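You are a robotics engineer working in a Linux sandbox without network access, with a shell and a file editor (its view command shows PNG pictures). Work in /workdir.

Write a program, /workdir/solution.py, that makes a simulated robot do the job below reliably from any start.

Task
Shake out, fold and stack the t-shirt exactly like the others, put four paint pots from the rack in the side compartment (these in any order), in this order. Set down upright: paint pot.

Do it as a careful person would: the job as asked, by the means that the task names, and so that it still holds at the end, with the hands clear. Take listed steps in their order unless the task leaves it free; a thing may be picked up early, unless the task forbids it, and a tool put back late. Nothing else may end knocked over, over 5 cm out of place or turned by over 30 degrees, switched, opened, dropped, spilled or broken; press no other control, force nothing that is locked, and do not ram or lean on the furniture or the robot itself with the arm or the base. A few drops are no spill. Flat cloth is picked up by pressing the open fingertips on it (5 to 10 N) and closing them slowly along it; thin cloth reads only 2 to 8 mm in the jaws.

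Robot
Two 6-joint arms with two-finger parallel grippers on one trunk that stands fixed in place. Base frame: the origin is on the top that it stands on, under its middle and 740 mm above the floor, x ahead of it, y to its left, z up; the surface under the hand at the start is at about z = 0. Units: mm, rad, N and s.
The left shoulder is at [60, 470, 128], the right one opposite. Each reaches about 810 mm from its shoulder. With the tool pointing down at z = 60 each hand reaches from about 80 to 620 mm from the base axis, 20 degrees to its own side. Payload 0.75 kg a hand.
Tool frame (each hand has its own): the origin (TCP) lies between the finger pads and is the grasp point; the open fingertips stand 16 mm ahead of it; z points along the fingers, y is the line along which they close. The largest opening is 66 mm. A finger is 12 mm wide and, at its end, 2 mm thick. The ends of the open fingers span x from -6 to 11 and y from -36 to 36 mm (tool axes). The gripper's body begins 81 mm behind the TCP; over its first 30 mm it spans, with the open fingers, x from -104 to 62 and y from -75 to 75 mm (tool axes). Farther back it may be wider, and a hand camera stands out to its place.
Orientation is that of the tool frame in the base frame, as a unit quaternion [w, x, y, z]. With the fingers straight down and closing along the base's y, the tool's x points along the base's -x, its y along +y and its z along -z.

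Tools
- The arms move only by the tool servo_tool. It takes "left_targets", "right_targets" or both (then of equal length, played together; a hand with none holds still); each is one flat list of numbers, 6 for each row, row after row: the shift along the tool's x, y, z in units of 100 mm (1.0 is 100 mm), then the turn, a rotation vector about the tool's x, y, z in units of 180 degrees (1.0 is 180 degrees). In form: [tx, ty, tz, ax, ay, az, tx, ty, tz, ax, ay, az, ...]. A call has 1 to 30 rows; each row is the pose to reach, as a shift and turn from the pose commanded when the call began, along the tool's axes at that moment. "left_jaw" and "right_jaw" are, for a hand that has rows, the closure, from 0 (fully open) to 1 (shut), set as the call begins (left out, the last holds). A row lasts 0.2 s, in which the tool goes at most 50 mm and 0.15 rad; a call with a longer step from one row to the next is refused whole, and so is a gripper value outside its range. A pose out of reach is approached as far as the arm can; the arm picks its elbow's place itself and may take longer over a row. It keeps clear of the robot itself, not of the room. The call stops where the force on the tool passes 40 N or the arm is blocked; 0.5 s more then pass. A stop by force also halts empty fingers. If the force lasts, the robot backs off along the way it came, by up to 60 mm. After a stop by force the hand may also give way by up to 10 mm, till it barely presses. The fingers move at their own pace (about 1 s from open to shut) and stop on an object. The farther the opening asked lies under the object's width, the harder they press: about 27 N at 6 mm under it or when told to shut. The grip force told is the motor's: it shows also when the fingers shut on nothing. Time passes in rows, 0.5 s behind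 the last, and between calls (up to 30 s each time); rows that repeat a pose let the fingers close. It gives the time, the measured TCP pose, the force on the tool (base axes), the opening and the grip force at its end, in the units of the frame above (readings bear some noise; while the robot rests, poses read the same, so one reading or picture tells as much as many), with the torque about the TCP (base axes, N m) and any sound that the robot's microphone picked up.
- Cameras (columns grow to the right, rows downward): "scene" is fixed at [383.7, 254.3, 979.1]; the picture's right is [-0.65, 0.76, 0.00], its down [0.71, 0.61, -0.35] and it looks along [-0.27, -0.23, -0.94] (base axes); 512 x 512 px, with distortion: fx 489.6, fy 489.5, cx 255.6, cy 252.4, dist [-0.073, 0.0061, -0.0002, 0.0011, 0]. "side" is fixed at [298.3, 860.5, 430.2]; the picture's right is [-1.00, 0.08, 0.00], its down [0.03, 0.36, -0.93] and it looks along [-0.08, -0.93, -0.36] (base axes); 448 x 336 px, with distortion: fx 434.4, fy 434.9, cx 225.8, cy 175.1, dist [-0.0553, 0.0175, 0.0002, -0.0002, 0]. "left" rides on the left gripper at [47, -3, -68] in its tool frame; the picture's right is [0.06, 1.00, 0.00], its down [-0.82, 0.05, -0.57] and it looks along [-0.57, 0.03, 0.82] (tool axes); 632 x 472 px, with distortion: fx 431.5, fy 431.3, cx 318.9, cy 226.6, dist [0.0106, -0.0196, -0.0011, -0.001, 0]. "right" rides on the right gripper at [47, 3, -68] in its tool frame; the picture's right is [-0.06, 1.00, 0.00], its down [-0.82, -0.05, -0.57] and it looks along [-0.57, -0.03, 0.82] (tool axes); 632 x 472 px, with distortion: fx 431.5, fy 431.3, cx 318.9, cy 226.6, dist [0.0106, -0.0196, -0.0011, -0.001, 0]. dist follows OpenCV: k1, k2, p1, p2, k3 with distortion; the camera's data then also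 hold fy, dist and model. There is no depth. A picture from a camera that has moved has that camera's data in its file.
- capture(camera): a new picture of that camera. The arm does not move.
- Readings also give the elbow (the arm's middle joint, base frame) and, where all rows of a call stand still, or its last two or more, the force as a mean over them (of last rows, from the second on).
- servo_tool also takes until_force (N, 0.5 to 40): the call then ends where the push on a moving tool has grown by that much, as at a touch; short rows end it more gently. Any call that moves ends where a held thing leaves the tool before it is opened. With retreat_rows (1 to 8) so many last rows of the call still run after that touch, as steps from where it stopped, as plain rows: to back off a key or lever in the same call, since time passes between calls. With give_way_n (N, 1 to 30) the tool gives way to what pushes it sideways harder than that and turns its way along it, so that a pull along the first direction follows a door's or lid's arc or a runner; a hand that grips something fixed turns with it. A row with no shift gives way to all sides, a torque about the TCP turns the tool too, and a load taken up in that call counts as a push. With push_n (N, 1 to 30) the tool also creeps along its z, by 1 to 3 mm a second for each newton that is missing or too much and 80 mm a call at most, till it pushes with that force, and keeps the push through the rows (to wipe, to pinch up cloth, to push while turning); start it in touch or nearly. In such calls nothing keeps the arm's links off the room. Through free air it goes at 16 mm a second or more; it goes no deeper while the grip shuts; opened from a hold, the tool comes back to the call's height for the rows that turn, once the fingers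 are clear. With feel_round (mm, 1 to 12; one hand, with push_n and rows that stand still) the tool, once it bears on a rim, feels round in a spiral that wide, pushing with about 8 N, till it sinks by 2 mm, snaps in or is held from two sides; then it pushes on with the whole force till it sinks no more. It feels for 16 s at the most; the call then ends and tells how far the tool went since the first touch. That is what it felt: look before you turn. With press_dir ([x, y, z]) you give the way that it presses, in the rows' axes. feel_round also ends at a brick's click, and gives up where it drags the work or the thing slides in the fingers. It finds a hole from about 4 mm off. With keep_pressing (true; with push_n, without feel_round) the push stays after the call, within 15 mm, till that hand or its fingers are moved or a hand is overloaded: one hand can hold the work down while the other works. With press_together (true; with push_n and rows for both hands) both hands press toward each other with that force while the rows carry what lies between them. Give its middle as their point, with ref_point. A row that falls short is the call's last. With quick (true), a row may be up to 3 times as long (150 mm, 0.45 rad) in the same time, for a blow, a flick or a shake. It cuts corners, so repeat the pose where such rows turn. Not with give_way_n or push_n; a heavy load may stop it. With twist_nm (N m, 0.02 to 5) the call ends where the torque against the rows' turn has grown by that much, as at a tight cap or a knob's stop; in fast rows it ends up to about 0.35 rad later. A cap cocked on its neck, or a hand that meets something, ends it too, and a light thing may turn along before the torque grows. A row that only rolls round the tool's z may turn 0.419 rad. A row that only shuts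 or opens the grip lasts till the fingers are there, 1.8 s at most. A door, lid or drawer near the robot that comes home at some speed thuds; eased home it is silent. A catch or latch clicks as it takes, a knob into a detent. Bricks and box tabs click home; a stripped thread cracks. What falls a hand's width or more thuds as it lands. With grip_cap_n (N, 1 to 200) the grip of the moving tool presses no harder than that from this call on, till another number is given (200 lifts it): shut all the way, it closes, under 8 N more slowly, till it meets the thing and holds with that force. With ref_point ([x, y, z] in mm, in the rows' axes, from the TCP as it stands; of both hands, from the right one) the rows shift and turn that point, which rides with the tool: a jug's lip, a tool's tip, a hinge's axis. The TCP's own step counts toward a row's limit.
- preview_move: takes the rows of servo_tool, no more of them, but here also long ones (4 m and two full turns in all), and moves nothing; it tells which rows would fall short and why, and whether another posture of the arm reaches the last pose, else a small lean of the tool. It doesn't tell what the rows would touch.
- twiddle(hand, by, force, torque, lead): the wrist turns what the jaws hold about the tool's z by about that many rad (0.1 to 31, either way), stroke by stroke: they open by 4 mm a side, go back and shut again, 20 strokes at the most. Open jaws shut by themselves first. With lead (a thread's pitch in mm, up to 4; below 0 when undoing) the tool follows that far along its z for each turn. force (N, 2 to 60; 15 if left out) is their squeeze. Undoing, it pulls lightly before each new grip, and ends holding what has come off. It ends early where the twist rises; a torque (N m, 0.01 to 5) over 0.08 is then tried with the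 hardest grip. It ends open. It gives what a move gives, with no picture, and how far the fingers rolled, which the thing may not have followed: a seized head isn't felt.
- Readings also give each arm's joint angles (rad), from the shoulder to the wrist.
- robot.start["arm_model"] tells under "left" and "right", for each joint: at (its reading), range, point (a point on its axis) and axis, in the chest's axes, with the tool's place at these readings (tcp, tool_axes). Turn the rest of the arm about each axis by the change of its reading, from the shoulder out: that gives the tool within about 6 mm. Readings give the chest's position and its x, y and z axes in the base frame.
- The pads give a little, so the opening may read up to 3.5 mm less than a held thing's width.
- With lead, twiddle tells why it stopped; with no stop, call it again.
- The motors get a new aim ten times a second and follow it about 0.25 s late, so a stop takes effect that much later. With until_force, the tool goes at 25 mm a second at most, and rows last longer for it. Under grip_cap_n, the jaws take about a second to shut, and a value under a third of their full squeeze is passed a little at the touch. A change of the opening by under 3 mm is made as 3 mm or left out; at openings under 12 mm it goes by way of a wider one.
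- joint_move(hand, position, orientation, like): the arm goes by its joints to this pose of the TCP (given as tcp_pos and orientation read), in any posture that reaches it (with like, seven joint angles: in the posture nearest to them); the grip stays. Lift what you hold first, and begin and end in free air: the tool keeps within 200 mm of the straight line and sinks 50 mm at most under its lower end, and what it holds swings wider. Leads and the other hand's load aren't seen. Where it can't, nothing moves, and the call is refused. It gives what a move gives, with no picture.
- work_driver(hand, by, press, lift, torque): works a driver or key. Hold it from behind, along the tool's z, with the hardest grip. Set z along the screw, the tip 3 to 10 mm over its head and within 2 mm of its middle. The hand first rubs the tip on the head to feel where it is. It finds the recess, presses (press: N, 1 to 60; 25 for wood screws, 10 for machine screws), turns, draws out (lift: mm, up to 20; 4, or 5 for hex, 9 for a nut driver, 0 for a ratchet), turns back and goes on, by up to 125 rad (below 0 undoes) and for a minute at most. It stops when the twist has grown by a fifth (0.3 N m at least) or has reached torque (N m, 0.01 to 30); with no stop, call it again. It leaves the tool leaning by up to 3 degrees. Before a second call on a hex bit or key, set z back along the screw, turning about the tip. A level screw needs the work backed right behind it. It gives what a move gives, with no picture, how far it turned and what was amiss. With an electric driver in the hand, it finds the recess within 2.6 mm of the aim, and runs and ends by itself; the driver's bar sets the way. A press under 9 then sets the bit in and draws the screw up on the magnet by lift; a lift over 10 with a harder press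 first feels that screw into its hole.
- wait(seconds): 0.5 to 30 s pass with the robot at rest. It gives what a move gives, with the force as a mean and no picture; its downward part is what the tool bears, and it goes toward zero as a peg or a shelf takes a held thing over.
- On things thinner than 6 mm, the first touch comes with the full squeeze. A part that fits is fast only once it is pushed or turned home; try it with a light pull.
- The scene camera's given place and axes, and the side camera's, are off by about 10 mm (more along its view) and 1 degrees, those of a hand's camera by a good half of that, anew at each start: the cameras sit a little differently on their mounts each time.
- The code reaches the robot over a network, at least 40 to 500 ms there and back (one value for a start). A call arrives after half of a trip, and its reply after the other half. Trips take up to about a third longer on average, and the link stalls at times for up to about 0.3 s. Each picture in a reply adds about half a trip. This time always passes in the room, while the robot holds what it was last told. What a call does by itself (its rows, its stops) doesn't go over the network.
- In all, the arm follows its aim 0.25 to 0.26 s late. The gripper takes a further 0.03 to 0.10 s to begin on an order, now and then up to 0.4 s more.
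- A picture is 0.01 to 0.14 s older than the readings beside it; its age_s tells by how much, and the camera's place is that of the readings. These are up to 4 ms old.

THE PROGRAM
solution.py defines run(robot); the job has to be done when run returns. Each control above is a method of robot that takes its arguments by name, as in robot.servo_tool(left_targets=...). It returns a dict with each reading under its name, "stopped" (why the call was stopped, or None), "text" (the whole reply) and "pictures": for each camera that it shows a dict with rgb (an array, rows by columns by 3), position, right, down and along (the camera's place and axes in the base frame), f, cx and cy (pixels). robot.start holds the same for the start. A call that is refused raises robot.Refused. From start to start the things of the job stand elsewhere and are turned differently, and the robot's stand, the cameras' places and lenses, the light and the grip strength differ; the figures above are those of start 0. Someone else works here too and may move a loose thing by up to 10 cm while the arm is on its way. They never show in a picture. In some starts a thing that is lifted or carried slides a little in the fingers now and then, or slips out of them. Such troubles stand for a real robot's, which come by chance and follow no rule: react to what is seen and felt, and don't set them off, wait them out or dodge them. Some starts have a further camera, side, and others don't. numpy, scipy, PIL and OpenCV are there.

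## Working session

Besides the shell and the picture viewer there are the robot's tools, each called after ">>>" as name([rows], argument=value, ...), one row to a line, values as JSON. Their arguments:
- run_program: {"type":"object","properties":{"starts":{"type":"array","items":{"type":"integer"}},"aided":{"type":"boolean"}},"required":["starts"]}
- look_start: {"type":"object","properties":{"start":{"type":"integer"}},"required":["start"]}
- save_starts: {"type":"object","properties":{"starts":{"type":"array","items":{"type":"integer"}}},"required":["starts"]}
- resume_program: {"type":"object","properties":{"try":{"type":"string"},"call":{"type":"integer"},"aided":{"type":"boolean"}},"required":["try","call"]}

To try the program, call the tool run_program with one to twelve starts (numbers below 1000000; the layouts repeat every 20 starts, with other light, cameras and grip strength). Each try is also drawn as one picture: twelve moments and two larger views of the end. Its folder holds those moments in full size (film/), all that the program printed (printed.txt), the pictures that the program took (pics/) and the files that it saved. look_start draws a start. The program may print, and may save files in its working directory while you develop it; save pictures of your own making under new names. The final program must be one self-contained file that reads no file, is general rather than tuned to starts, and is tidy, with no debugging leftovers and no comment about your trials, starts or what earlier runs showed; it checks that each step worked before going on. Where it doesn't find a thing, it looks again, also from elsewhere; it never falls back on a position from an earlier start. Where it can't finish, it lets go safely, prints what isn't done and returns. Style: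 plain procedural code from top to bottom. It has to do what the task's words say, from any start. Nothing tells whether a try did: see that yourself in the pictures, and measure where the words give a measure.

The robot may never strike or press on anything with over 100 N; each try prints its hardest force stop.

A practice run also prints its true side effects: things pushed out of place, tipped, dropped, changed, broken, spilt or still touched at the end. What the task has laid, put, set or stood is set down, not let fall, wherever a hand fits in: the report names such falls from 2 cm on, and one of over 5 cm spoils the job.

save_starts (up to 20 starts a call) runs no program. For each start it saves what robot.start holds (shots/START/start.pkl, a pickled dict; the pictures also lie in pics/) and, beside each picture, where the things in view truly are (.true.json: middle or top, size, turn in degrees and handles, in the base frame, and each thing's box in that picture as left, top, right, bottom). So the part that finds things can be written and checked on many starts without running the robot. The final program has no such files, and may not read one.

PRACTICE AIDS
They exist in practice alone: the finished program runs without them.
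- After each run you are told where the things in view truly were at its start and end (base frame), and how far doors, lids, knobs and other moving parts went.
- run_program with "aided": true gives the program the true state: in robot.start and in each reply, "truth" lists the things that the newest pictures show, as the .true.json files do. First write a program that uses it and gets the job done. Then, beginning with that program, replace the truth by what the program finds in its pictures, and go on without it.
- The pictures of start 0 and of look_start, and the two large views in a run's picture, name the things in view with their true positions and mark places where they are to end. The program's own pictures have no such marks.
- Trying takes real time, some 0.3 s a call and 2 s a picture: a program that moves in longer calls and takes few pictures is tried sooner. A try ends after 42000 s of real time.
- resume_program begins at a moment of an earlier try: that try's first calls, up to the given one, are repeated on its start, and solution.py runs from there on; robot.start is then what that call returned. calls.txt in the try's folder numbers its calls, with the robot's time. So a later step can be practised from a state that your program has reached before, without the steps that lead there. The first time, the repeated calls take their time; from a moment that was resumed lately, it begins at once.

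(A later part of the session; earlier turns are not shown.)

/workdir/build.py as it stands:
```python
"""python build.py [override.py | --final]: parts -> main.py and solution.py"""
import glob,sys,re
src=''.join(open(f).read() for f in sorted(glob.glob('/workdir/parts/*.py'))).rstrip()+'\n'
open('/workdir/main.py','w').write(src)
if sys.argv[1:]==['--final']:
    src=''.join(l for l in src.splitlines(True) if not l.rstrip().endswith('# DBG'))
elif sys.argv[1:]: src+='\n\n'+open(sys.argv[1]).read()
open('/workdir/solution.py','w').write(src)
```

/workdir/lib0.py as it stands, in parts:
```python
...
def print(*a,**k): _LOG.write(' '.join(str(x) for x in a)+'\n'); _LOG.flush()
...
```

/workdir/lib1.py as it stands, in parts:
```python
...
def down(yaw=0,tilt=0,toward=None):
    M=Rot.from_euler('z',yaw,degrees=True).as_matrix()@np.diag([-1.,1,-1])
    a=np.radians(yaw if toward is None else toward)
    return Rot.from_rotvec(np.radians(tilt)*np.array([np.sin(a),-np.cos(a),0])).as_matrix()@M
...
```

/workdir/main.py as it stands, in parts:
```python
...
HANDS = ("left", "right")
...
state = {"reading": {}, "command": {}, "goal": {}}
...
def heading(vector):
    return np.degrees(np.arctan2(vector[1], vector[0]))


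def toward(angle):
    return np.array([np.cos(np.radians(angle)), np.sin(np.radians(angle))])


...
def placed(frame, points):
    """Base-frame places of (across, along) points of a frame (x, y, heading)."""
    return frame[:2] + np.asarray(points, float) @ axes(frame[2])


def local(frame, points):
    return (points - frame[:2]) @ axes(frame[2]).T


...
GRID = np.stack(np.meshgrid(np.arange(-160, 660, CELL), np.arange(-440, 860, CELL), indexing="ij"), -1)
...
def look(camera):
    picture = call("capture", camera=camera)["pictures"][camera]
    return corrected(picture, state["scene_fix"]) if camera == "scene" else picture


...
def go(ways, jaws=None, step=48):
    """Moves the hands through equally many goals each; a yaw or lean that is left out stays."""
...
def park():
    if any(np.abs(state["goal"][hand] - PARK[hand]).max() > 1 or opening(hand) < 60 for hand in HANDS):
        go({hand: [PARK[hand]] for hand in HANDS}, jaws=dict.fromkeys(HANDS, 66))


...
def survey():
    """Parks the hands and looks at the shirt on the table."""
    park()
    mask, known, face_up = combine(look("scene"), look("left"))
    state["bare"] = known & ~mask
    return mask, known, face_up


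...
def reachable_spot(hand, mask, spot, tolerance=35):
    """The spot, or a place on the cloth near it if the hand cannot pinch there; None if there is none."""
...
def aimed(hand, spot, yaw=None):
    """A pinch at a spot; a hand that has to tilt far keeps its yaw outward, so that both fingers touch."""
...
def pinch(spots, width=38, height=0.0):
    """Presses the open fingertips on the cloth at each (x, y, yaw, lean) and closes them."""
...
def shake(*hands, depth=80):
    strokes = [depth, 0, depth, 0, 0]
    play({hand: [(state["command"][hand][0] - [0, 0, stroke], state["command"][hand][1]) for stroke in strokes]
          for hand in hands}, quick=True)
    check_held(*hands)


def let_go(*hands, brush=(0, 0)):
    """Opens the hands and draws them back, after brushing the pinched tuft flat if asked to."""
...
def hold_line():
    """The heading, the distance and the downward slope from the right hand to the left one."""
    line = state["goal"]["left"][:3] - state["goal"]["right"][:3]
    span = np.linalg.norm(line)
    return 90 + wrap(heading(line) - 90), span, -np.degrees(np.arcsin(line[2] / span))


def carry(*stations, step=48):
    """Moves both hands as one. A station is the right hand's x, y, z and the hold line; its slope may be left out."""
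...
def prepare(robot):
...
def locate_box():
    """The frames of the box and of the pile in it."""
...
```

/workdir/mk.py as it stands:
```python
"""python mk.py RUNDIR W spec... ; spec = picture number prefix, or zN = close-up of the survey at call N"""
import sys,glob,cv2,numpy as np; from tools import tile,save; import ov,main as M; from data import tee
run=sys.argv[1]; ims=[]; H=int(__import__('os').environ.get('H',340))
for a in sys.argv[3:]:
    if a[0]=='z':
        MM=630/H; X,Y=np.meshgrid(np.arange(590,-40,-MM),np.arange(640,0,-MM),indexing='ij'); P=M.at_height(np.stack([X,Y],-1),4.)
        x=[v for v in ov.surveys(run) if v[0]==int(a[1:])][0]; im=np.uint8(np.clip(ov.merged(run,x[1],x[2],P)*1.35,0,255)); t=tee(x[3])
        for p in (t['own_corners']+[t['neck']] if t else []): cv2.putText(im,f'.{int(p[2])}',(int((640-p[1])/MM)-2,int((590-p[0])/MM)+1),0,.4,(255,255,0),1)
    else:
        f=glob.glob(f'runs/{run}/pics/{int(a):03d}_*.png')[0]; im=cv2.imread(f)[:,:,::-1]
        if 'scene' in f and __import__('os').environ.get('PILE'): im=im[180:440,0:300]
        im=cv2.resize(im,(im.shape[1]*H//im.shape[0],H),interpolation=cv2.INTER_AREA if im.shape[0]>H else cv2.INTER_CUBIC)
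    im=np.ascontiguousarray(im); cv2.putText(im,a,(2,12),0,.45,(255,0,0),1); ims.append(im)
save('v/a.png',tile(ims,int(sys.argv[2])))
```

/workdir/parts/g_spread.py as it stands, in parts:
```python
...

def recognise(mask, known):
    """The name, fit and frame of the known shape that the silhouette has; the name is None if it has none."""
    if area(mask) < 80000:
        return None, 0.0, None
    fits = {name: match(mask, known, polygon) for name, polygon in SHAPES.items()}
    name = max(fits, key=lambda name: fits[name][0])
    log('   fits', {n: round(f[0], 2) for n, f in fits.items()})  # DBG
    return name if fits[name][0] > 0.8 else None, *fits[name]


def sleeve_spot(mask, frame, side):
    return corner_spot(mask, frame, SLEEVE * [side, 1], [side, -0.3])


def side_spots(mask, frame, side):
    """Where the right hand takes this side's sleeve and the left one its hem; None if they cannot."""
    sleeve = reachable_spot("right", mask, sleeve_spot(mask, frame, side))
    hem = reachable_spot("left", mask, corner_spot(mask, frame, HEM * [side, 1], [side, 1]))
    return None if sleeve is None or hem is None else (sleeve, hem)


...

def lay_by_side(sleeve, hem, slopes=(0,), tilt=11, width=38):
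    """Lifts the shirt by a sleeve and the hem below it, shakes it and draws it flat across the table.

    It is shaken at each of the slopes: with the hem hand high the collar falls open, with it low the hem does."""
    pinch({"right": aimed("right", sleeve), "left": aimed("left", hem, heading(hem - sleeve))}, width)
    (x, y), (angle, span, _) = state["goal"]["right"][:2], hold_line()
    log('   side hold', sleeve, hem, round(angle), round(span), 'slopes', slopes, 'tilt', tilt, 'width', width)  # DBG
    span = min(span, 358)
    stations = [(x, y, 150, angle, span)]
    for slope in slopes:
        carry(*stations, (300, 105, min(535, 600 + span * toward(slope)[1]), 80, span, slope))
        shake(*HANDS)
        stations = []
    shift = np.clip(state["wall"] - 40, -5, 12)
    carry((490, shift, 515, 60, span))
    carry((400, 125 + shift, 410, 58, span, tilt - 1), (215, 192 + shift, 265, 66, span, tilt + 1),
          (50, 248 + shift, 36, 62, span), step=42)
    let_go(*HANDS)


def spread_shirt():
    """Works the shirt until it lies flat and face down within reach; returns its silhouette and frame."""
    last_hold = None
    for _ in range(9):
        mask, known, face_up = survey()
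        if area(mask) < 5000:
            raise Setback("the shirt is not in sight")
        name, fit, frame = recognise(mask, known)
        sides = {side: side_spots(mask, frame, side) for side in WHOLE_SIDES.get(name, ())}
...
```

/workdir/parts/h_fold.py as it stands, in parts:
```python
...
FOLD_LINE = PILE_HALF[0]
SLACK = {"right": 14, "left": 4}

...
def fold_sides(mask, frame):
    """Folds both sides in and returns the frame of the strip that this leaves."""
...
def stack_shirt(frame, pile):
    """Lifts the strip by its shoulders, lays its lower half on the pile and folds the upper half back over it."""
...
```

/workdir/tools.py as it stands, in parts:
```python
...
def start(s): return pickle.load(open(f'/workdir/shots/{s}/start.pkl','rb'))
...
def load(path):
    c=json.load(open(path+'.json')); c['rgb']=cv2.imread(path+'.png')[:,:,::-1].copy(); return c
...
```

View /workdir/v/a.png

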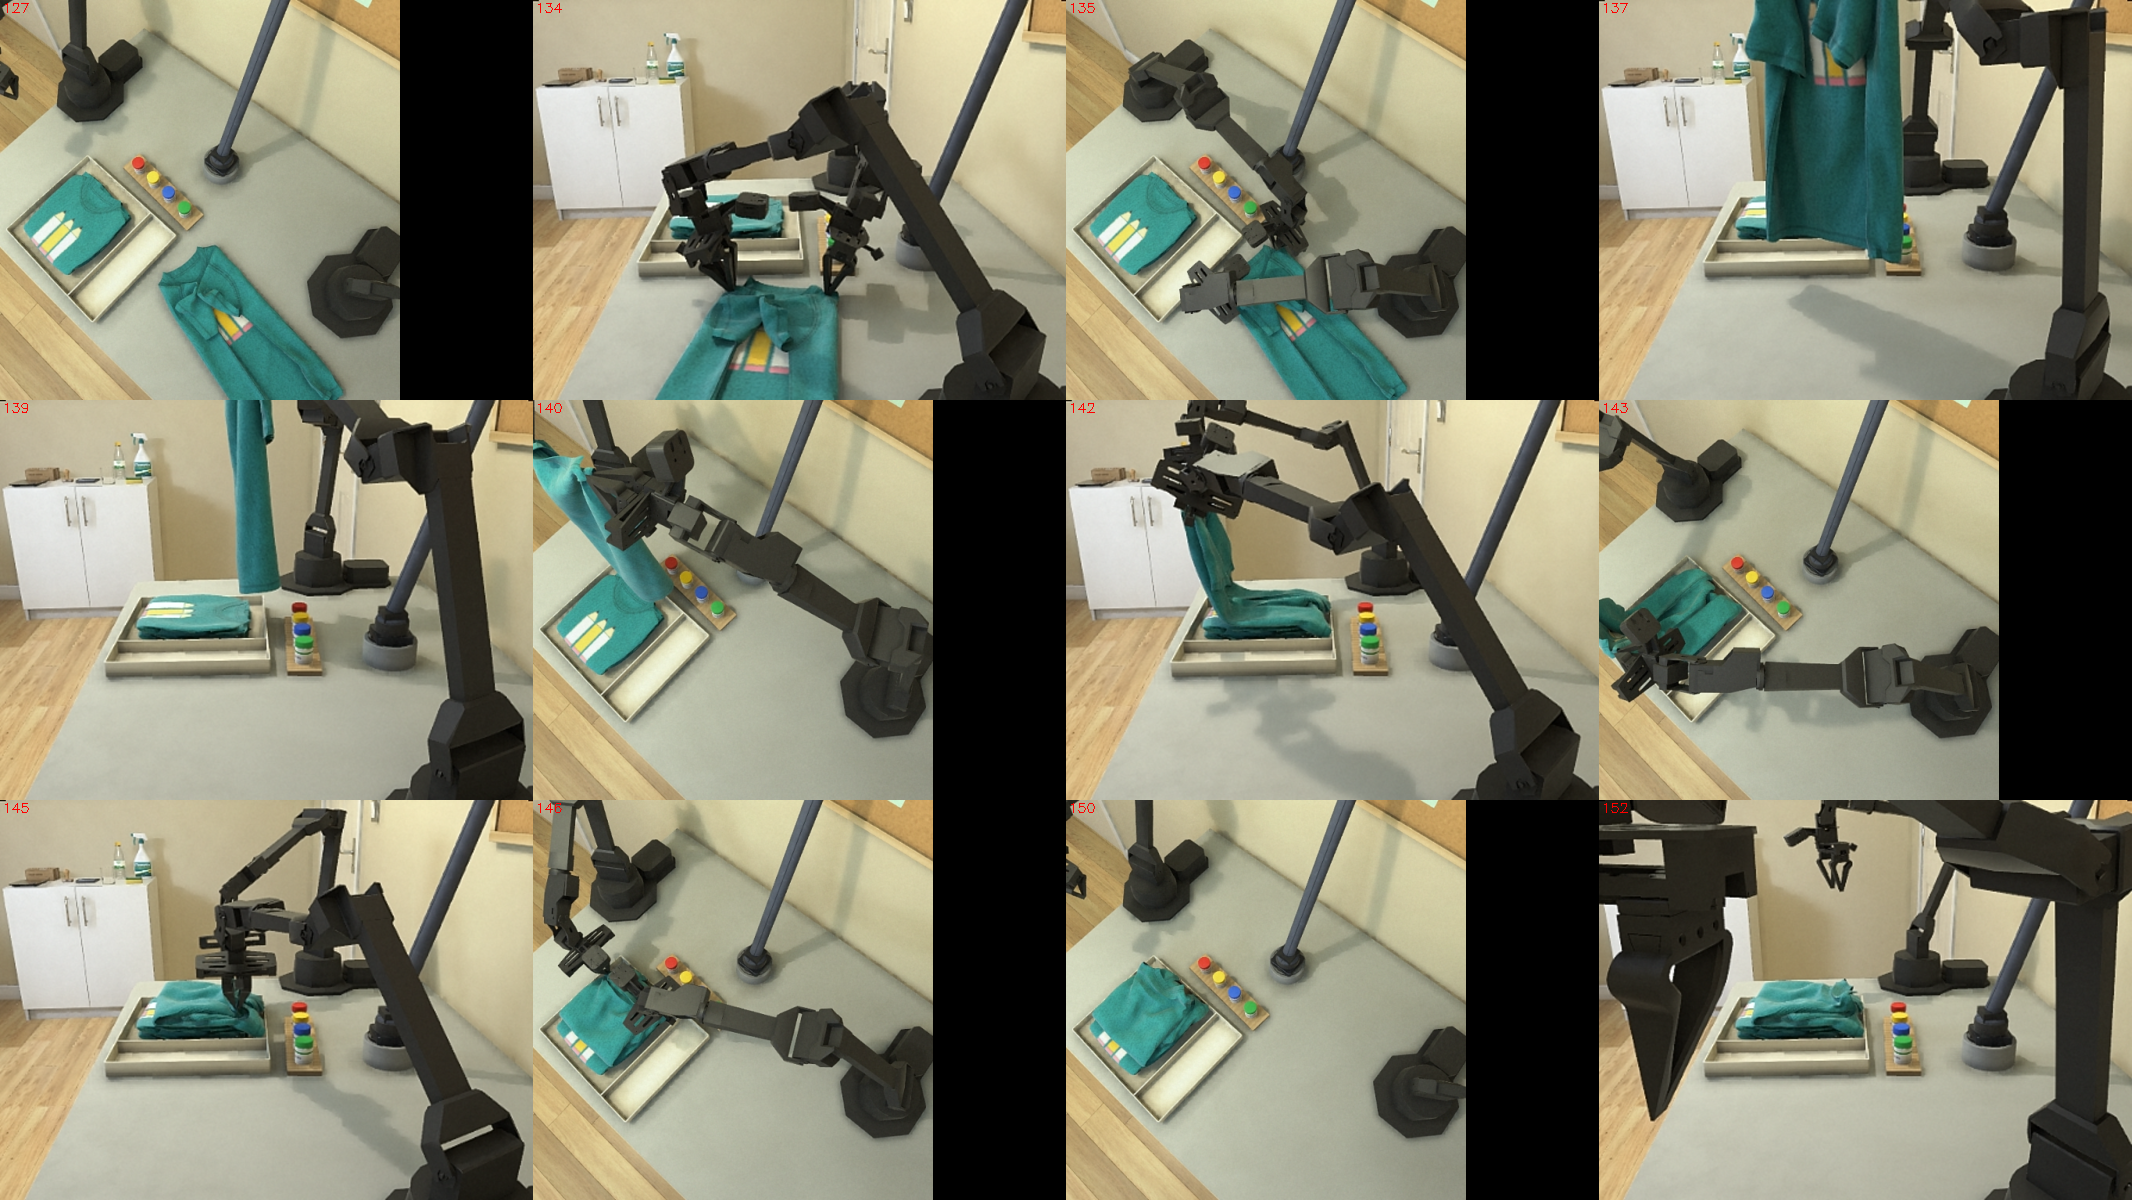

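```bash
cd /workdir && python - <<'E'
import re
p='parts/g_spread.py'; s=open(p).read()
s=s.replace('''def side_spots(mask, frame, side):
    """Where the right hand takes this side's sleeve and the left one its hem; None if they cannot."""
    sleeve = reachable_spot("right", mask, sleeve_spot(mask, frame, side))
''','''def upper_arm_spot(mask, frame, side):
    """A place to pinch just inside the upper edge of a sleeve, half way along it."""
    across, along = local(frame, GRID[mask]).T
    reach = min(state.get("arm", 208), (side * across).max() - 15)
    return placed(frame, [side * (reach - 6), along[np.abs(side * across - reach) < 5].min() + 15])


def side_spots(mask, frame, side, by_tip=False):
    """Where the right hand takes this side's sleeve and the left one its hem; None if they cannot."""
    sleeve = reachable_spot("right", mask, (sleeve_spot if by_tip else upper_arm_spot)(mask, frame, side))
''')
a=s.index('def lay_by_side'); b=s.index('def spread_shirt')
s=s[:a]+'''def lay_by_side(sleeve, hem, by_tip, slopes=(0,), stretch=10, width=38):
    """Lifts the shirt by a sleeve and the hem below it, shakes it and draws it flat across the table.

    It is shaken at each of the slopes: with the hem hand high the collar falls open, with it low the hem does."""
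    pinch({"right": aimed("right", sleeve), "left": aimed("left", hem, heading(hem - sleeve))}, width)
    (x, y), (angle, span, _) = state["goal"]["right"][:2], hold_line()
    log('   side hold', sleeve, hem, round(angle), round(span), 'tip', by_tip, 'slopes', slopes, 'stretch', stretch, 'width', width)  # DBG
    stations = [(x, y, 150, angle, span)]
    span = min(span, 362) if by_tip else min(span + stretch, 400)
    for slope in slopes:
        carry(*stations, (300, 105, min(535, 600 + span * toward(slope)[1]), 80, span, slope))
        shake(*HANDS)
        stations = []
    shift = np.clip(state["wall"] - 45, -12, 10)
    path = [(x, y + shift, z, angle, span, slope) for x, y, z, angle, slope in (TIP_LAY if by_tip else ARM_LAY)]
    carry(path[0])
    carry(*path[1:], step=42)
    let_go(*HANDS)


'''+s[b:]
s=s.replace('''

def recognise''','''# The right hand's x, y, z, with the hold line's heading and slope, while the shirt is laid by one side.
TIP_LAY = [(490, 0, 515, 60, 0), (400, 125, 410, 58, 10), (215, 192, 265, 66, 12), (50, 248, 36, 62, 0)]
ARM_LAY = [(495, 12, 500, 67, 0), (505, 12, 460, 67, -3), (412, 130, 306, 63, 3), (230, 190, 168, 65, 8), (63, 227, 34, 68.5, 0)]


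def recognise''',1)
open(p,'w').write(s)
p='parts/h_fold.py'; s=open(p).read()
s=s.replace('SLACK = {"right": 14, "left": 4}','SLACK = {"right": 14, "left": 10}')
open(p,'w').write(s)
E
cat > o_a.py <<'E'
def run(robot):
    prepare(robot); box, pile = locate_box(); state['pics'] = True
    mask, known, face_up = survey(); name, fit, frame = recognise(mask, known); log('ROUND', name, fit, frame)
    lay_by_side(*side_spots(mask, frame, 1), False)
    mask, known, face_up = survey(); name, fit, frame = recognise(mask, known); log('ROUND', name, fit, frame)
    if fit > 0.93:
        frame = fold_sides(mask, frame)
E
python build.py o_a.py && python dry.py 011_start6 056 0; sed -n 1,60p runs/013_start6/log.txt | grep -n "side hold"
```

```text
17:   side hold [476.   78.2] [493.4 442.7] 87 362 slopes (0,) tilt 11 width 38
Traceback (most recent call last):
  File "/workdir/dry.py", line 39, in <module>
    r=R(); r.start['clock']=0; import solution; solution.run(r); print('robot time',r.t); print(''.join(l for l in open('log.txt') if not l.startswith('#') and 'press' not in l)[-3000:])
                                                ~~~~~~~~~~~~^^^
  File "/workdir/solution.py", line 1141, in run
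    frame = fold_sides(mask, frame)
  File "/workdir/solution.py", line 951, in fold_sides
    raise Setback("the first side fold is off")
solution.Setback: the first side fold is off
```

>>> resume_program(try="011_start6", call=44, aided=true)

```text
start 6: the program ran to its end; ended at 140 s after 23 calls; force stops 0; side effects: tee is still touched; picture: runs/014_start6/film.png
truly, at the start (base frame, mm): teal t-shirt middle [318.0, 334.0, 30.0], its own corners (two of the hem, then the upper outer ends) [[272.0, 268.0, 2.0], [341.0, 314.0, 5.0], [394.0, 293.0, 1.0], [216.0, 312.0, 1.0]], the middle of its top edge [374.0, 418.0, 9.0], 17% lying open; paint pot middle [138.0, -172.0, 30.0], turned 87.0 degrees; side compartment top [362.0, -26.0, 4.0], turned 89.0 degrees; paint pot middle [148.0, 8.0, 30.0], turned 87.0 degrees; paint pot middle [145.0, -52.0, 30.0], turned 87.0 degrees; paint pot middle [141.0, -112.0, 30.0], turned 87.0 degrees; gift box middle [360.0, -152.0, 15.0], turned 89.0 degrees; folded t-shirt middle [362.0, -199.0, 35.0], turned 89.0 degrees; folded t-shirt middle [357.0, -199.0, 14.0], turned 88.0 degrees; rack middle [143.0, -82.0, 5.0], turned 87.0 degrees
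truly, at the end (base frame, mm): teal t-shirt middle [266.0, 293.0, 4.0], its own corners (two of the hem, then the upper outer ends) [[220.0, 576.0, 8.0], [507.0, 474.0, 2.0], [461.0, 116.0, 1.0], [95.0, 192.0, 11.0]], the middle of its top edge [190.0, 90.0, 2.0], 89% lying open; paint pot middle [138.0, -172.0, 30.0], turned 87.0 degrees; side compartment top [362.0, -26.0, 4.0], turned 89.0 degrees; paint pot middle [148.0, 8.0, 30.0], turned 87.0 degrees; paint pot middle [145.0, -52.0, 30.0], turned 87.0 degrees; paint pot middle [141.0, -112.0, 30.0], turned 87.0 degrees; folded t-shirt middle [362.0, -199.0, 35.0], turned 89.0 degrees; folded t-shirt middle [357.0, -199.0, 14.0], turned 88.0 degrees; gift box middle [360.0, -152.0, 15.0], turned 89.0 degrees
```

```bash
cd /workdir; cut -c1-200 runs/014_start6/log.txt; ls runs/014_start6/pics runs/014_start6/film | grep png | tr '\n' ' '
```

```text
#1[10s] joint t=97.6  | l [402 659 341] e=[ 2 -1  1] F=[-9 -4 -8] w=65.6 | r [ 282 -432  278] e=[0 0 0] F=[-4  0 -6] w=65.9
#2[5s] joint t=98.6  | l [402 660 341] e=[2 0 1] F=[-8 -5 -8] w=65.6 | r [ 281 -432  278] e=[ 1 -2 -2] F=[ 2 -1  0] w=65.9
#3 cap scene TRUE [[515, 450, 2], [181, 527, 8], [-20, 241, 8], [485, 62, 6]] [199, 55, 2] 0.96 23.0
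BOX [ 360.8 -152.6   -0.9] pile [ 366.  -199.7    1.8] wall 18.37
#4 cap scene TRUE [[515, 450, 2], [181, 527, 8], [-20, 241, 8], [485, 62, 6]] [199, 55, 2] 0.96 23.0
#5 cap left TRUE [[515, 450, 2], [181, 527, 8], [-20, 241, 8], [485, 62, 6]] [199, 55, 2] 0.96 23.0
   fits {'flat': 0.96, 'by the sleeves': 0.72, 'by sleeve +1': 0.64, 'by sleeve -1': 0.64}
ROUND flat 0.96 [211.3  64.3  72.9]
#6[43s] servo t=107.6  | l [492 447  49] e=[-2  2  8] F=[1 0 3] w=37.8 | r [419  60  52] e=[-3 -4  9] F=[-10 -15  -2] w=38.1
#7 cap scene TRUE [[515, 450, 2], [181, 527, 8], [-20, 241, 8], [485, 62, 6]] [199, 55, 2] 0.96 23.0
   changed 0.0
#8[9s] servo t=109.3  | l [495 446  18] e=[-1  3  9] F=[0 0 5] w=37.4 | r [422  66  22] e=[-2 -3 14] F=[-11 -16   4] w=38.1
   press ('right', [0.7, 1.6, 0.0], 6.1) ('left', [1.0, 1.4, -0.8], 2.2)
#9[8s] servo t=110.3  | l [496 446  18] e=[ 0  3 12] F=[0 0 8] w=37.4 | r [423  66  22] e=[-2 -2 14] F=[-6 -8  4] w=38.1
   press ('right', [1.3, 2.0, 0.2], 6.4) ('left', [1.8, 1.5, -1.4], 5.3)
#10[56s] servo t=116.0  | l [496 446  17] e=[ 1  2 11] F=[ 0  0 10] w=7.0 | r [422  67  21] e=[-2 -2 13] F=[-5 -8  3] w=2.9
   side hold [423.3  66.7] [493.5 442.5] 79 382 tip False slopes (0,) stretch 10 width 38
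#11[27s] servo t=119.6  | l [374 489 534] e=[ 6 -2 -1] F=[5 0 9] w=3.2 | r [310 120 524] e=[ 10  15 -11] F=[ 0 -2 -6] w=2.9
#12[16s] servo t=122.1  | l [371 492 533] e=[ 3  1 -2] F=[ -5   1 -13] w=3.2 | r [307 113 543] e=[7 8 8] F=[ -6 -17 -13] w=2.9
#13[14s] servo t=124.2  | l [650 360 508] e=[ 2 -1  8] F=[-7  0 -3] w=3.2 | r [498   4 510] e=[ 3  4 10] F=[0 2 4] w=2.9
#14[38s] servo t=129.3  | l [207 580  38] e=[1 0 4] F=[2 0 2] w=2.9 | r [ 64 210  37] e=[ 1 -5  3] F=[  0 -22   0] w=2.9
#15 cap left TRUE [[212, 577, 19], [507, 474, 2], [461, 116, 1], [93, 191, 11]] [190, 90, 2] 0.88 34.0
#16 cap right TRUE [[212, 577, 19], [507, 474, 2], [461, 116, 1], [92, 191, 10]] [190, 90, 2] 0.89 34.0
#17[8s] servo t=131.4  | l [205 579  37] e=[-1  0  3] F=[2 0 1] w=41.9 | r [ 64 213  37] e=[ 1 -2  3] F=[0 9 2] w=41.9
#18 cap left TRUE [[220, 576, 8], [507, 474, 2], [461, 116, 1], [95, 192, 11]] [190, 90, 2] 0.89 31.0
#19 cap right TRUE [[220, 576, 8], [507, 474, 2], [461, 116, 1], [95, 192, 11]] [190, 90, 2] 0.89 31.0
#20[7s] servo t=133.7  | l [207 581 174] e=[-3 -2 -5] F=[ 1  0 -5] w=41.9 | r [ 66 196 164] e=[  3   0 -10] F=[ 0 17  1] w=41.9
#21[21s] servo t=138.9  | l [400 662 342] e=[0 2 2] F=[-9 -5 -9] w=65.9 | r [ 279 -427  276] e=[-1  3 -4] F=[-5  0 -5] w=65.9
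#22 cap scene TRUE [[220, 576, 8], [507, 474, 2], [461, 116, 1], [95, 192, 11]] [190, 90, 2] 0.89 31.0
#23 cap left TRUE [[220, 576, 8], [507, 474, 2], [461, 116, 1], [95, 192, 11]] [190, 90, 2] 0.89 31.0
   fits {'flat': 0.91, 'by the sleeves': 0.75, 'by sleeve +1': 0.66, 'by sleeve -1': 0.67}
ROUND flat 0.91 [199.1  96.2  72.2]
00_96s.png 01_99s.png 02_100s.png 03_108s.png 04_108s.png 05_116s.png 06_116s.png 07_124s.png 08_131s.png 09_139s.png 10_139s.png 11_140s.png 060_left.png 063_scene.png 064_scene.png 065_left.png 068_scene.png 078_left.png 079_right.png 082_left.png 083_right.png 087_scene.png 088_left.png 
```

```bash
cd /workdir && H=480 python mk.py 014_start6 3 78 79 z22 && python - <<'E'
import cv2,numpy as np
a=cv2.imread('v/a.png'); f=[cv2.imread(f'runs/014_start6/film/{n}.png') for n in ('05_116s','07_124s','08_131s')]
f=[cv2.resize(i,(a.shape[1]//3,i.shape[0]*(a.shape[1]//3)//i.shape[1])) for i in f]; r=np.hstack(f); cv2.imwrite('v/a.png',np.vstack([a[:,:r.shape[1]],r]))
E
```

```text
(no output)
```

View /workdir/v/a.png

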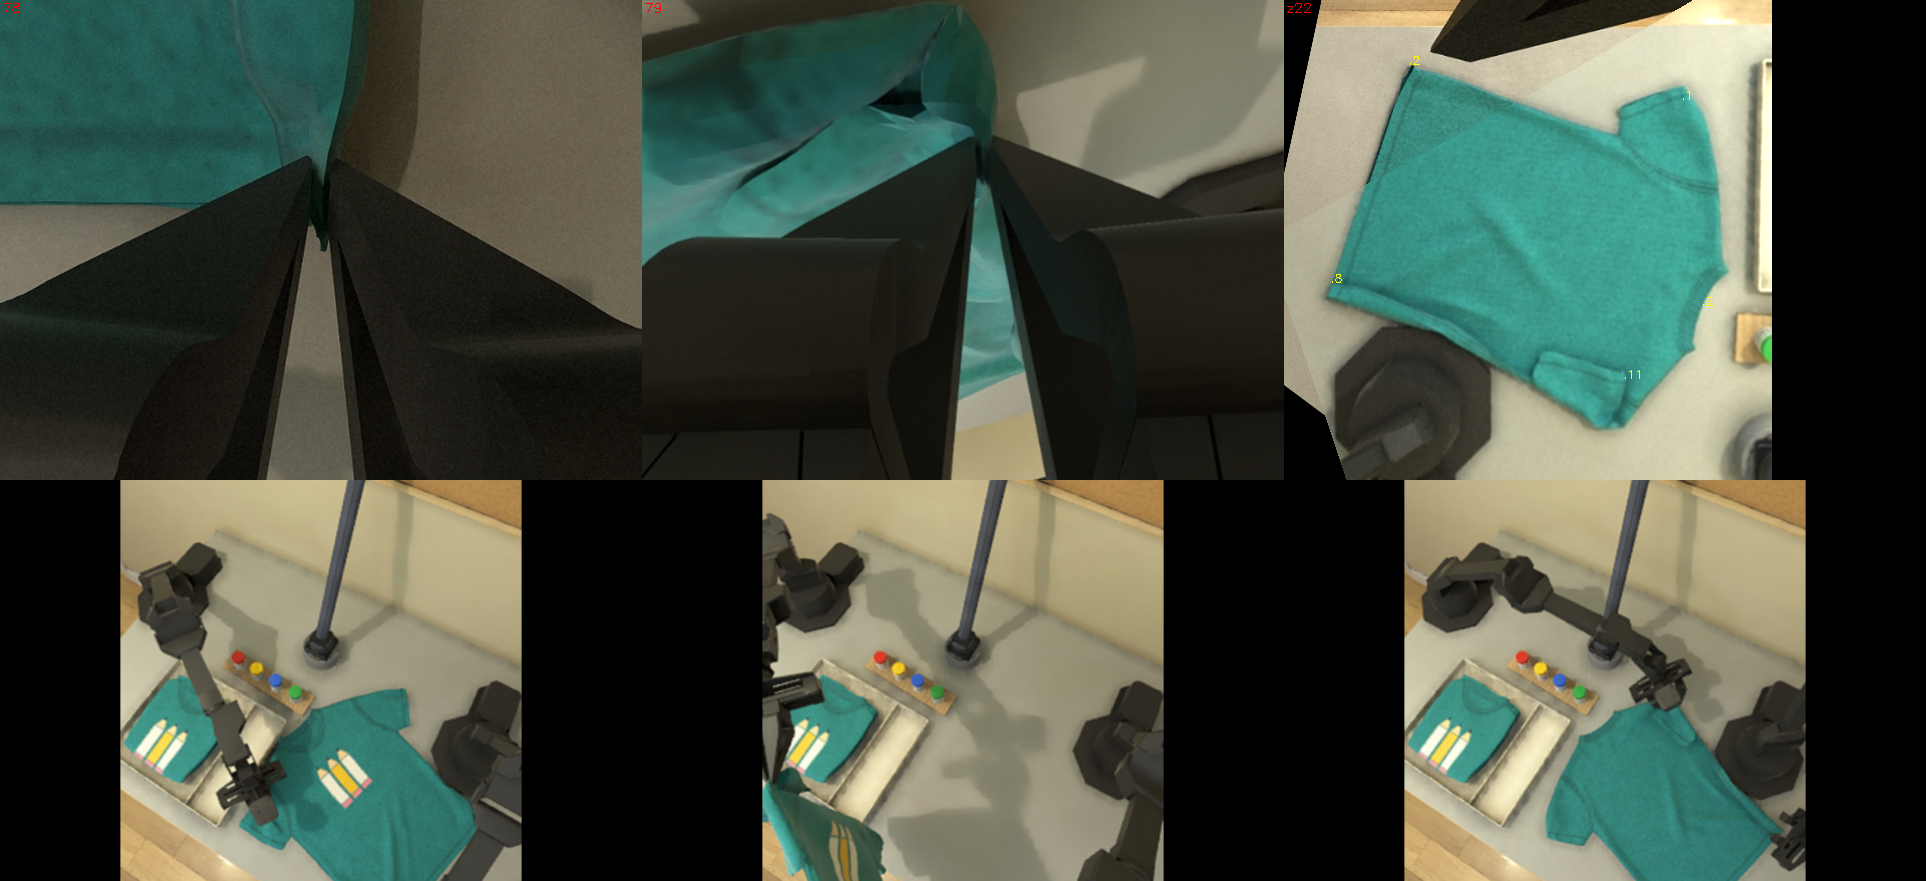

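```bash
cd /workdir && tail -4 runs/014_start6/calls.txt | cut -c1-150
cat > o_a.py <<'E'
def run(robot):
    prepare(robot); box, pile = locate_box(); state['pics'] = True
    mask, known, face_up = survey(); name, fit, frame = recognise(mask, known); log('ROUND', name, fit, frame)
    frame = fold_sides(mask, frame)
E
python build.py o_a.py
```

```text
64 133.7 s servo_tool
65 138.9 s servo_tool
66 139.2 s capture
67 139.6 s capture
```

>>> resume_program(try="014_start6", call=67, aided=true)

```text
start 6: the program ran to its end; ended at 194 s after 35 calls; force stops 0; side effects: none; picture: runs/015_start6/film.png
truly, at the start (base frame, mm): teal t-shirt middle [318.0, 334.0, 30.0], its own corners (two of the hem, then the upper outer ends) [[272.0, 268.0, 2.0], [341.0, 314.0, 5.0], [394.0, 293.0, 1.0], [216.0, 312.0, 1.0]], the middle of its top edge [374.0, 418.0, 9.0], 17% lying open; paint pot middle [138.0, -172.0, 30.0], turned 87.0 degrees; side compartment top [362.0, -26.0, 4.0], turned 89.0 degrees; paint pot middle [148.0, 8.0, 30.0], turned 87.0 degrees; paint pot middle [145.0, -52.0, 30.0], turned 87.0 degrees; paint pot middle [141.0, -112.0, 30.0], turned 87.0 degrees; gift box middle [360.0, -152.0, 15.0], turned 89.0 degrees; folded t-shirt middle [362.0, -199.0, 35.0], turned 89.0 degrees; folded t-shirt middle [357.0, -199.0, 14.0], turned 88.0 degrees; rack middle [143.0, -82.0, 5.0], turned 87.0 degrees
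truly, at the end (base frame, mm): teal t-shirt middle [263.0, 296.0, 8.0], its own corners (two of the hem, then the upper outer ends) [[328.0, 538.0, 17.0], [362.0, 515.0, 23.0], [288.0, 125.0, 14.0], [132.0, 185.0, 6.0]], the middle of its top edge [197.0, 92.0, 2.0], 52% lying open; paint pot middle [138.0, -172.0, 30.0], turned 87.0 degrees; side compartment top [362.0, -26.0, 4.0], turned 89.0 degrees; paint pot middle [148.0, 8.0, 30.0], turned 87.0 degrees; paint pot middle [145.0, -52.0, 30.0], turned 87.0 degrees; paint pot middle [141.0, -112.0, 30.0], turned 87.0 degrees; folded t-shirt middle [362.0, -199.0, 35.0], turned 89.0 degrees; folded t-shirt middle [357.0, -199.0, 14.0], turned 88.0 degrees; gift box middle [360.0, -152.0, 15.0], turned 89.0 degrees
```

```bash
cd /workdir; cut -c1-170 runs/015_start6/log.txt | grep -v "cap left" ; ls runs/015_start6/pics | grep png | tr '\n' ' '
```

```text
#1[281s] joint t=140.9  | l [400 662 343] e=[0 2 3] F=[-1  0  0] w=65.9 | r [ 280 -428  277] e=[0 0 0] F=[-5  1 -6] w=65.9
#2[3s] joint t=141.8  | l [400 662 343] e=[0 2 3] F=[-2 -1  0] w=65.9 | r [ 279 -429  277] e=[-1  1 -3] F=[-1  2 -4] w=65.9
#3 cap scene TRUE [[220, 576, 8], [507, 474, 2], [461, 116, 1], [95, 192, 11]] [190, 90, 2] 0.89 31.0
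BOX [ 360.6 -152.7   -0.8] pile [ 365.9 -199.7    1.9] wall 18.33
#4 cap scene TRUE [[220, 576, 8], [507, 474, 2], [461, 116, 1], [95, 192, 11]] [190, 90, 2] 0.89 31.0
   fits {'flat': 0.91, 'by the sleeves': 0.75, 'by sleeve +1': 0.66, 'by sleeve -1': 0.66}
ROUND flat 0.91 [199.   96.2  72.2]
FOLD 1 {'right': array([202. ,  65.5]), 'left': array([160.5, 439.1])}
#6[28s] servo t=151.1  | l [484 469  47] e=[-3  2  6] F=[1 0 2] w=37.8 | r [406  90  53] e=[-3 -3  9] F=[ -9 -16   0] w=37.8
#7 cap scene TRUE [[220, 576, 8], [507, 474, 2], [461, 116, 1], [95, 192, 11]] [190, 90, 2] 0.89 31.0
   changed 0.0
#8[6s] servo t=152.8  | l [488 468  17] e=[-2  3  6] F=[0 1 4] w=38.1 | r [408  95  21] e=[-4 -1 13] F=[-10 -15   2] w=37.8
   press ('right', [-0.8, 2.2, -0.5], 2.5) ('left', [0.6, 1.1, -1.6], 1.7)
#9[7s] servo t=153.9  | l [488 468  17] e=[-2  3  9] F=[-3  0  8] w=38.1 | r [409  97  21] e=[-3  1 20] F=[-2 -3  6] w=37.8
   press ('right', [0.1, 4.0, -0.6], 6.5) ('left', [0.8, 0.9, -2.3], 6.3)
#10[20s] servo t=156.1  | l [489 469  17] e=[-1  3 10] F=[-4  1  9] w=3.2 | r [408  98  20] e=[-4  3 19] F=[5 9 7] w=1.9
#11[19s] servo t=158.9  | l [404 490  36] e=[-1 -2  0] F=[6 0 0] w=3.2 | r [258 133  46] e=[ 3 -3 10] F=[ -4 -17   0] w=1.9
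#13 cap right TRUE [[236, 580, 9], [407, 497, 28], [298, 115, 16], [109, 194, 12]] [201, 90, 2] 0.67 41.0
#14[9s] servo t=161.2  | l [403 490  36] e=[-1 -2  0] F=[5 0 0] w=42.2 | r [258 133  44] e=[ 3 -3  8] F=[3 8 1] w=41.9
#16 cap right TRUE [[236, 580, 9], [402, 493, 28], [301, 118, 15], [109, 194, 12]] [201, 90, 2] 0.67 38.0
#17[9s] servo t=163.6  | l [363 501 175] e=[-3 -3 -6] F=[ 0 -1 -4] w=42.2 | r [214 139 167] e=[  1   0 -12] F=[ 1  2 -4] w=41.9
#18[20s] servo t=169.0  | l [400 659 341] e=[ 0 -1  1] F=[-10  -6 -10] w=65.9 | r [ 280 -430  276] e=[ 0  0 -4] F=[ 2  1 -1] w=65.9
#19 cap scene TRUE [[236, 580, 9], [377, 507, 22], [294, 121, 13], [109, 194, 12]] [201, 90, 2] 0.67 33.0
  one side [214.2 100.9  68.9] [-195.6   85.8 -173.1   72.2]
FOLD -1 {'right': array([-184.3,   40.8]), 'left': array([-159.9,  442.1])}
#21[32s] servo t=176.5  | l [226 574  43] e=[-1  0  2] F=[0 0 3] w=38.1 | r [ 55 195  55] e=[-2 -5 11] F=[-1 -1  2] w=37.8
#22 cap scene TRUE [[236, 580, 9], [377, 507, 22], [294, 121, 13], [109, 194, 12]] [201, 90, 2] 0.67 33.0
   changed 0.0
#23[6s] servo t=178.2  | l [227 575  20] e=[-1  1  2] F=[0 2 3] w=38.1 | r [ 55 201  22] e=[-4 -4 16] F=[  0 -22   7] w=37.8
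   press ('right', [-2.2, 0.4, -0.3], 5.5) ('left', [0.1, 0.9, 0.3], -0.3)
#24[6s] servo t=179.1  | l [227 575  19] e=[-1  1  3] F=[-2  0 12] w=37.8 | r [ 55 201  22] e=[-4 -4 15] F=[  0 -17   8] w=37.8
   press ('right', [-2.2, 0.8, -0.5], 5.8) ('left', [0.2, 0.8, -0.5], 8.7)
#25[10s] servo t=180.7  | l [229 574  18] e=[2 0 3] F=[3 0 6] w=3.2 | r [ 64 204  22] e=[ 4 -1 16] F=[1 7 6] w=2.6
#26[19s] servo t=183.0  | l [298 540  36] e=[-5  0  0] F=[-5  0  1] w=3.2 | r [168 148  45] e=[-2 -3  9] F=[0 0 2] w=2.6
#28 cap right TRUE [[304, 547, 35], [362, 515, 23], [288, 125, 14], [132, 184, 6]] [197, 92, 2] 0.52 45.0
#29[9s] servo t=185.3  | l [299 539  36] e=[-5 -1  0] F=[-5  0  0] w=42.2 | r [168 148  45] e=[-2 -2  9] F=[0 0 2] w=42.6
#31 cap right TRUE [[321, 539, 26], [362, 515, 23], [288, 125, 14], [132, 185, 6]] [197, 92, 2] 0.52 36.0
#32[10s] servo t=187.6  | l [339 528 175] e=[-2  2 -6] F=[-1  1 -3] w=42.2 | r [209 127 173] e=[ 3  0 -7] F=[ 2 11  0] w=42.6
#33[4s] servo t=192.9  | l [401 659 341] e=[ 1 -1  1] F=[-9 -6 -9] w=65.9 | r [ 281 -429  276] e=[ 1  1 -4] F=[4 2 0] w=65.9
#34 cap scene TRUE [[328, 538, 17], [362, 515, 23], [288, 125, 14], [132, 185, 6]] [197, 92, 2] 0.52 34.0
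  strip [189.3 103.4  68.3] [-104.2  102.6 -107.3   82.4]
089_left.png 092_scene.png 093_scene.png 094_left.png 097_scene.png 102_left.png 103_right.png 106_left.png 107_right.png 111_scene.png 112_left.png 114_scene.png 119_left.png 120_right.png 122_left.png 123_right.png 127_scene.png 128_left.png 
```

```bash
cd /workdir && H=560 python mk.py 015_start6 3 z4 z19 z34
```

```text
(no output)
```

View /workdir/v/a.png

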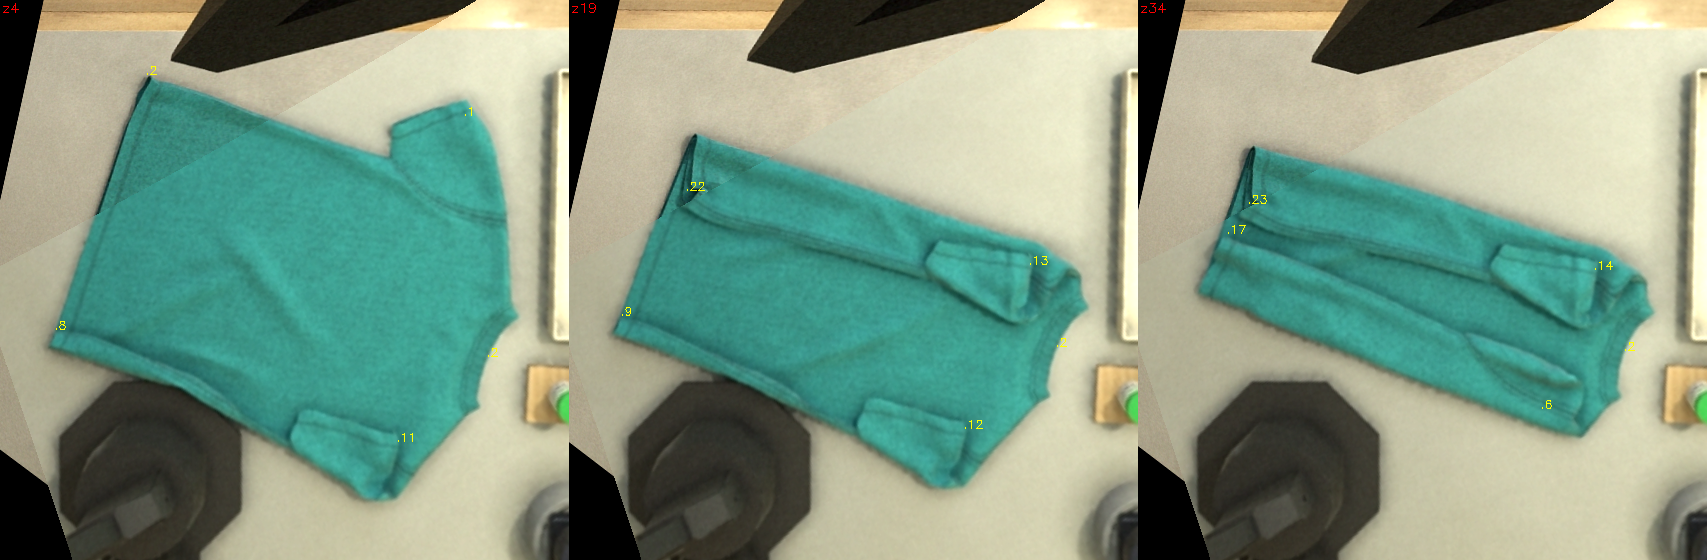

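```bash
cd /workdir
python - <<'E'
p='parts/h_fold.py'; s=open(p).read()
s=s.replace('SLACK = {"right": 14, "left": 10}','SLACK = {"right": 17, "left": 20}')
open(p,'w').write(s)
E
cat > o_a.py <<'E'
def inspect():
    park(); look('scene'); go({'right': [(350, -190, 330, 0)]}); look('right')
    go({'right': [(150, -200, 230, 0, 25)]}); look('right')
def run(robot):
    prepare(robot); box, pile = locate_box(); state['pics'] = True
    stack_shirt(np.array([195., 95, 71.]), pile); inspect()
E
python build.py o_a.py; python -c "
import pickle; print(pickle.load(open('shots/6/start.pkl','rb'))['pictures'].keys())"; tail -1 runs/015_start6/calls.txt
```

```text
dict_keys(['scene', 'right', 'left', 'side'])
102 193.5 s capture
```

>>> resume_program(try="015_start6", call=102, aided=true)

```text
start 6: the program ran to its end; ended at 238 s after 25 calls; force stops 0; side effects: none; picture: runs/016_start6/film.png
truly, at the start (base frame, mm): teal t-shirt middle [318.0, 334.0, 30.0], its own corners (two of the hem, then the upper outer ends) [[272.0, 268.0, 2.0], [341.0, 314.0, 5.0], [394.0, 293.0, 1.0], [216.0, 312.0, 1.0]], the middle of its top edge [374.0, 418.0, 9.0], 17% lying open; paint pot middle [138.0, -172.0, 30.0], turned 87.0 degrees; side compartment top [362.0, -26.0, 4.0], turned 89.0 degrees; paint pot middle [148.0, 8.0, 30.0], turned 87.0 degrees; paint pot middle [145.0, -52.0, 30.0], turned 87.0 degrees; paint pot middle [141.0, -112.0, 30.0], turned 87.0 degrees; gift box middle [360.0, -152.0, 15.0], turned 89.0 degrees; folded t-shirt middle [362.0, -199.0, 35.0], turned 89.0 degrees; folded t-shirt middle [357.0, -199.0, 14.0], turned 88.0 degrees; rack middle [143.0, -82.0, 5.0], turned 87.0 degrees
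truly, at the end (base frame, mm): teal t-shirt middle [363.0, -171.0, 59.0], its own corners (two of the hem, then the upper outer ends) [[277.0, -235.0, 48.0], [352.0, -53.0, 27.0], [301.0, -57.0, 23.0], [321.0, -306.0, 52.0]], the middle of its top edge [264.0, -161.0, 54.0], 31% lying open; paint pot middle [138.0, -172.0, 30.0], turned 87.0 degrees; side compartment top [362.0, -26.0, 4.0], turned 89.0 degrees; paint pot middle [148.0, 8.0, 30.0], turned 87.0 degrees; paint pot middle [145.0, -52.0, 30.0], turned 87.0 degrees; paint pot middle [141.0, -112.0, 30.0], turned 87.0 degrees; rack middle [143.0, -82.0, 5.0], turned 87.0 degrees; folded t-shirt middle [362.0, -199.0, 35.0], turned 89.0 degrees; folded t-shirt middle [357.0, -199.0, 14.0], turned 88.0 degrees; gift box middle [360.0, -152.0, 15.0], turned 89.0 degrees
```

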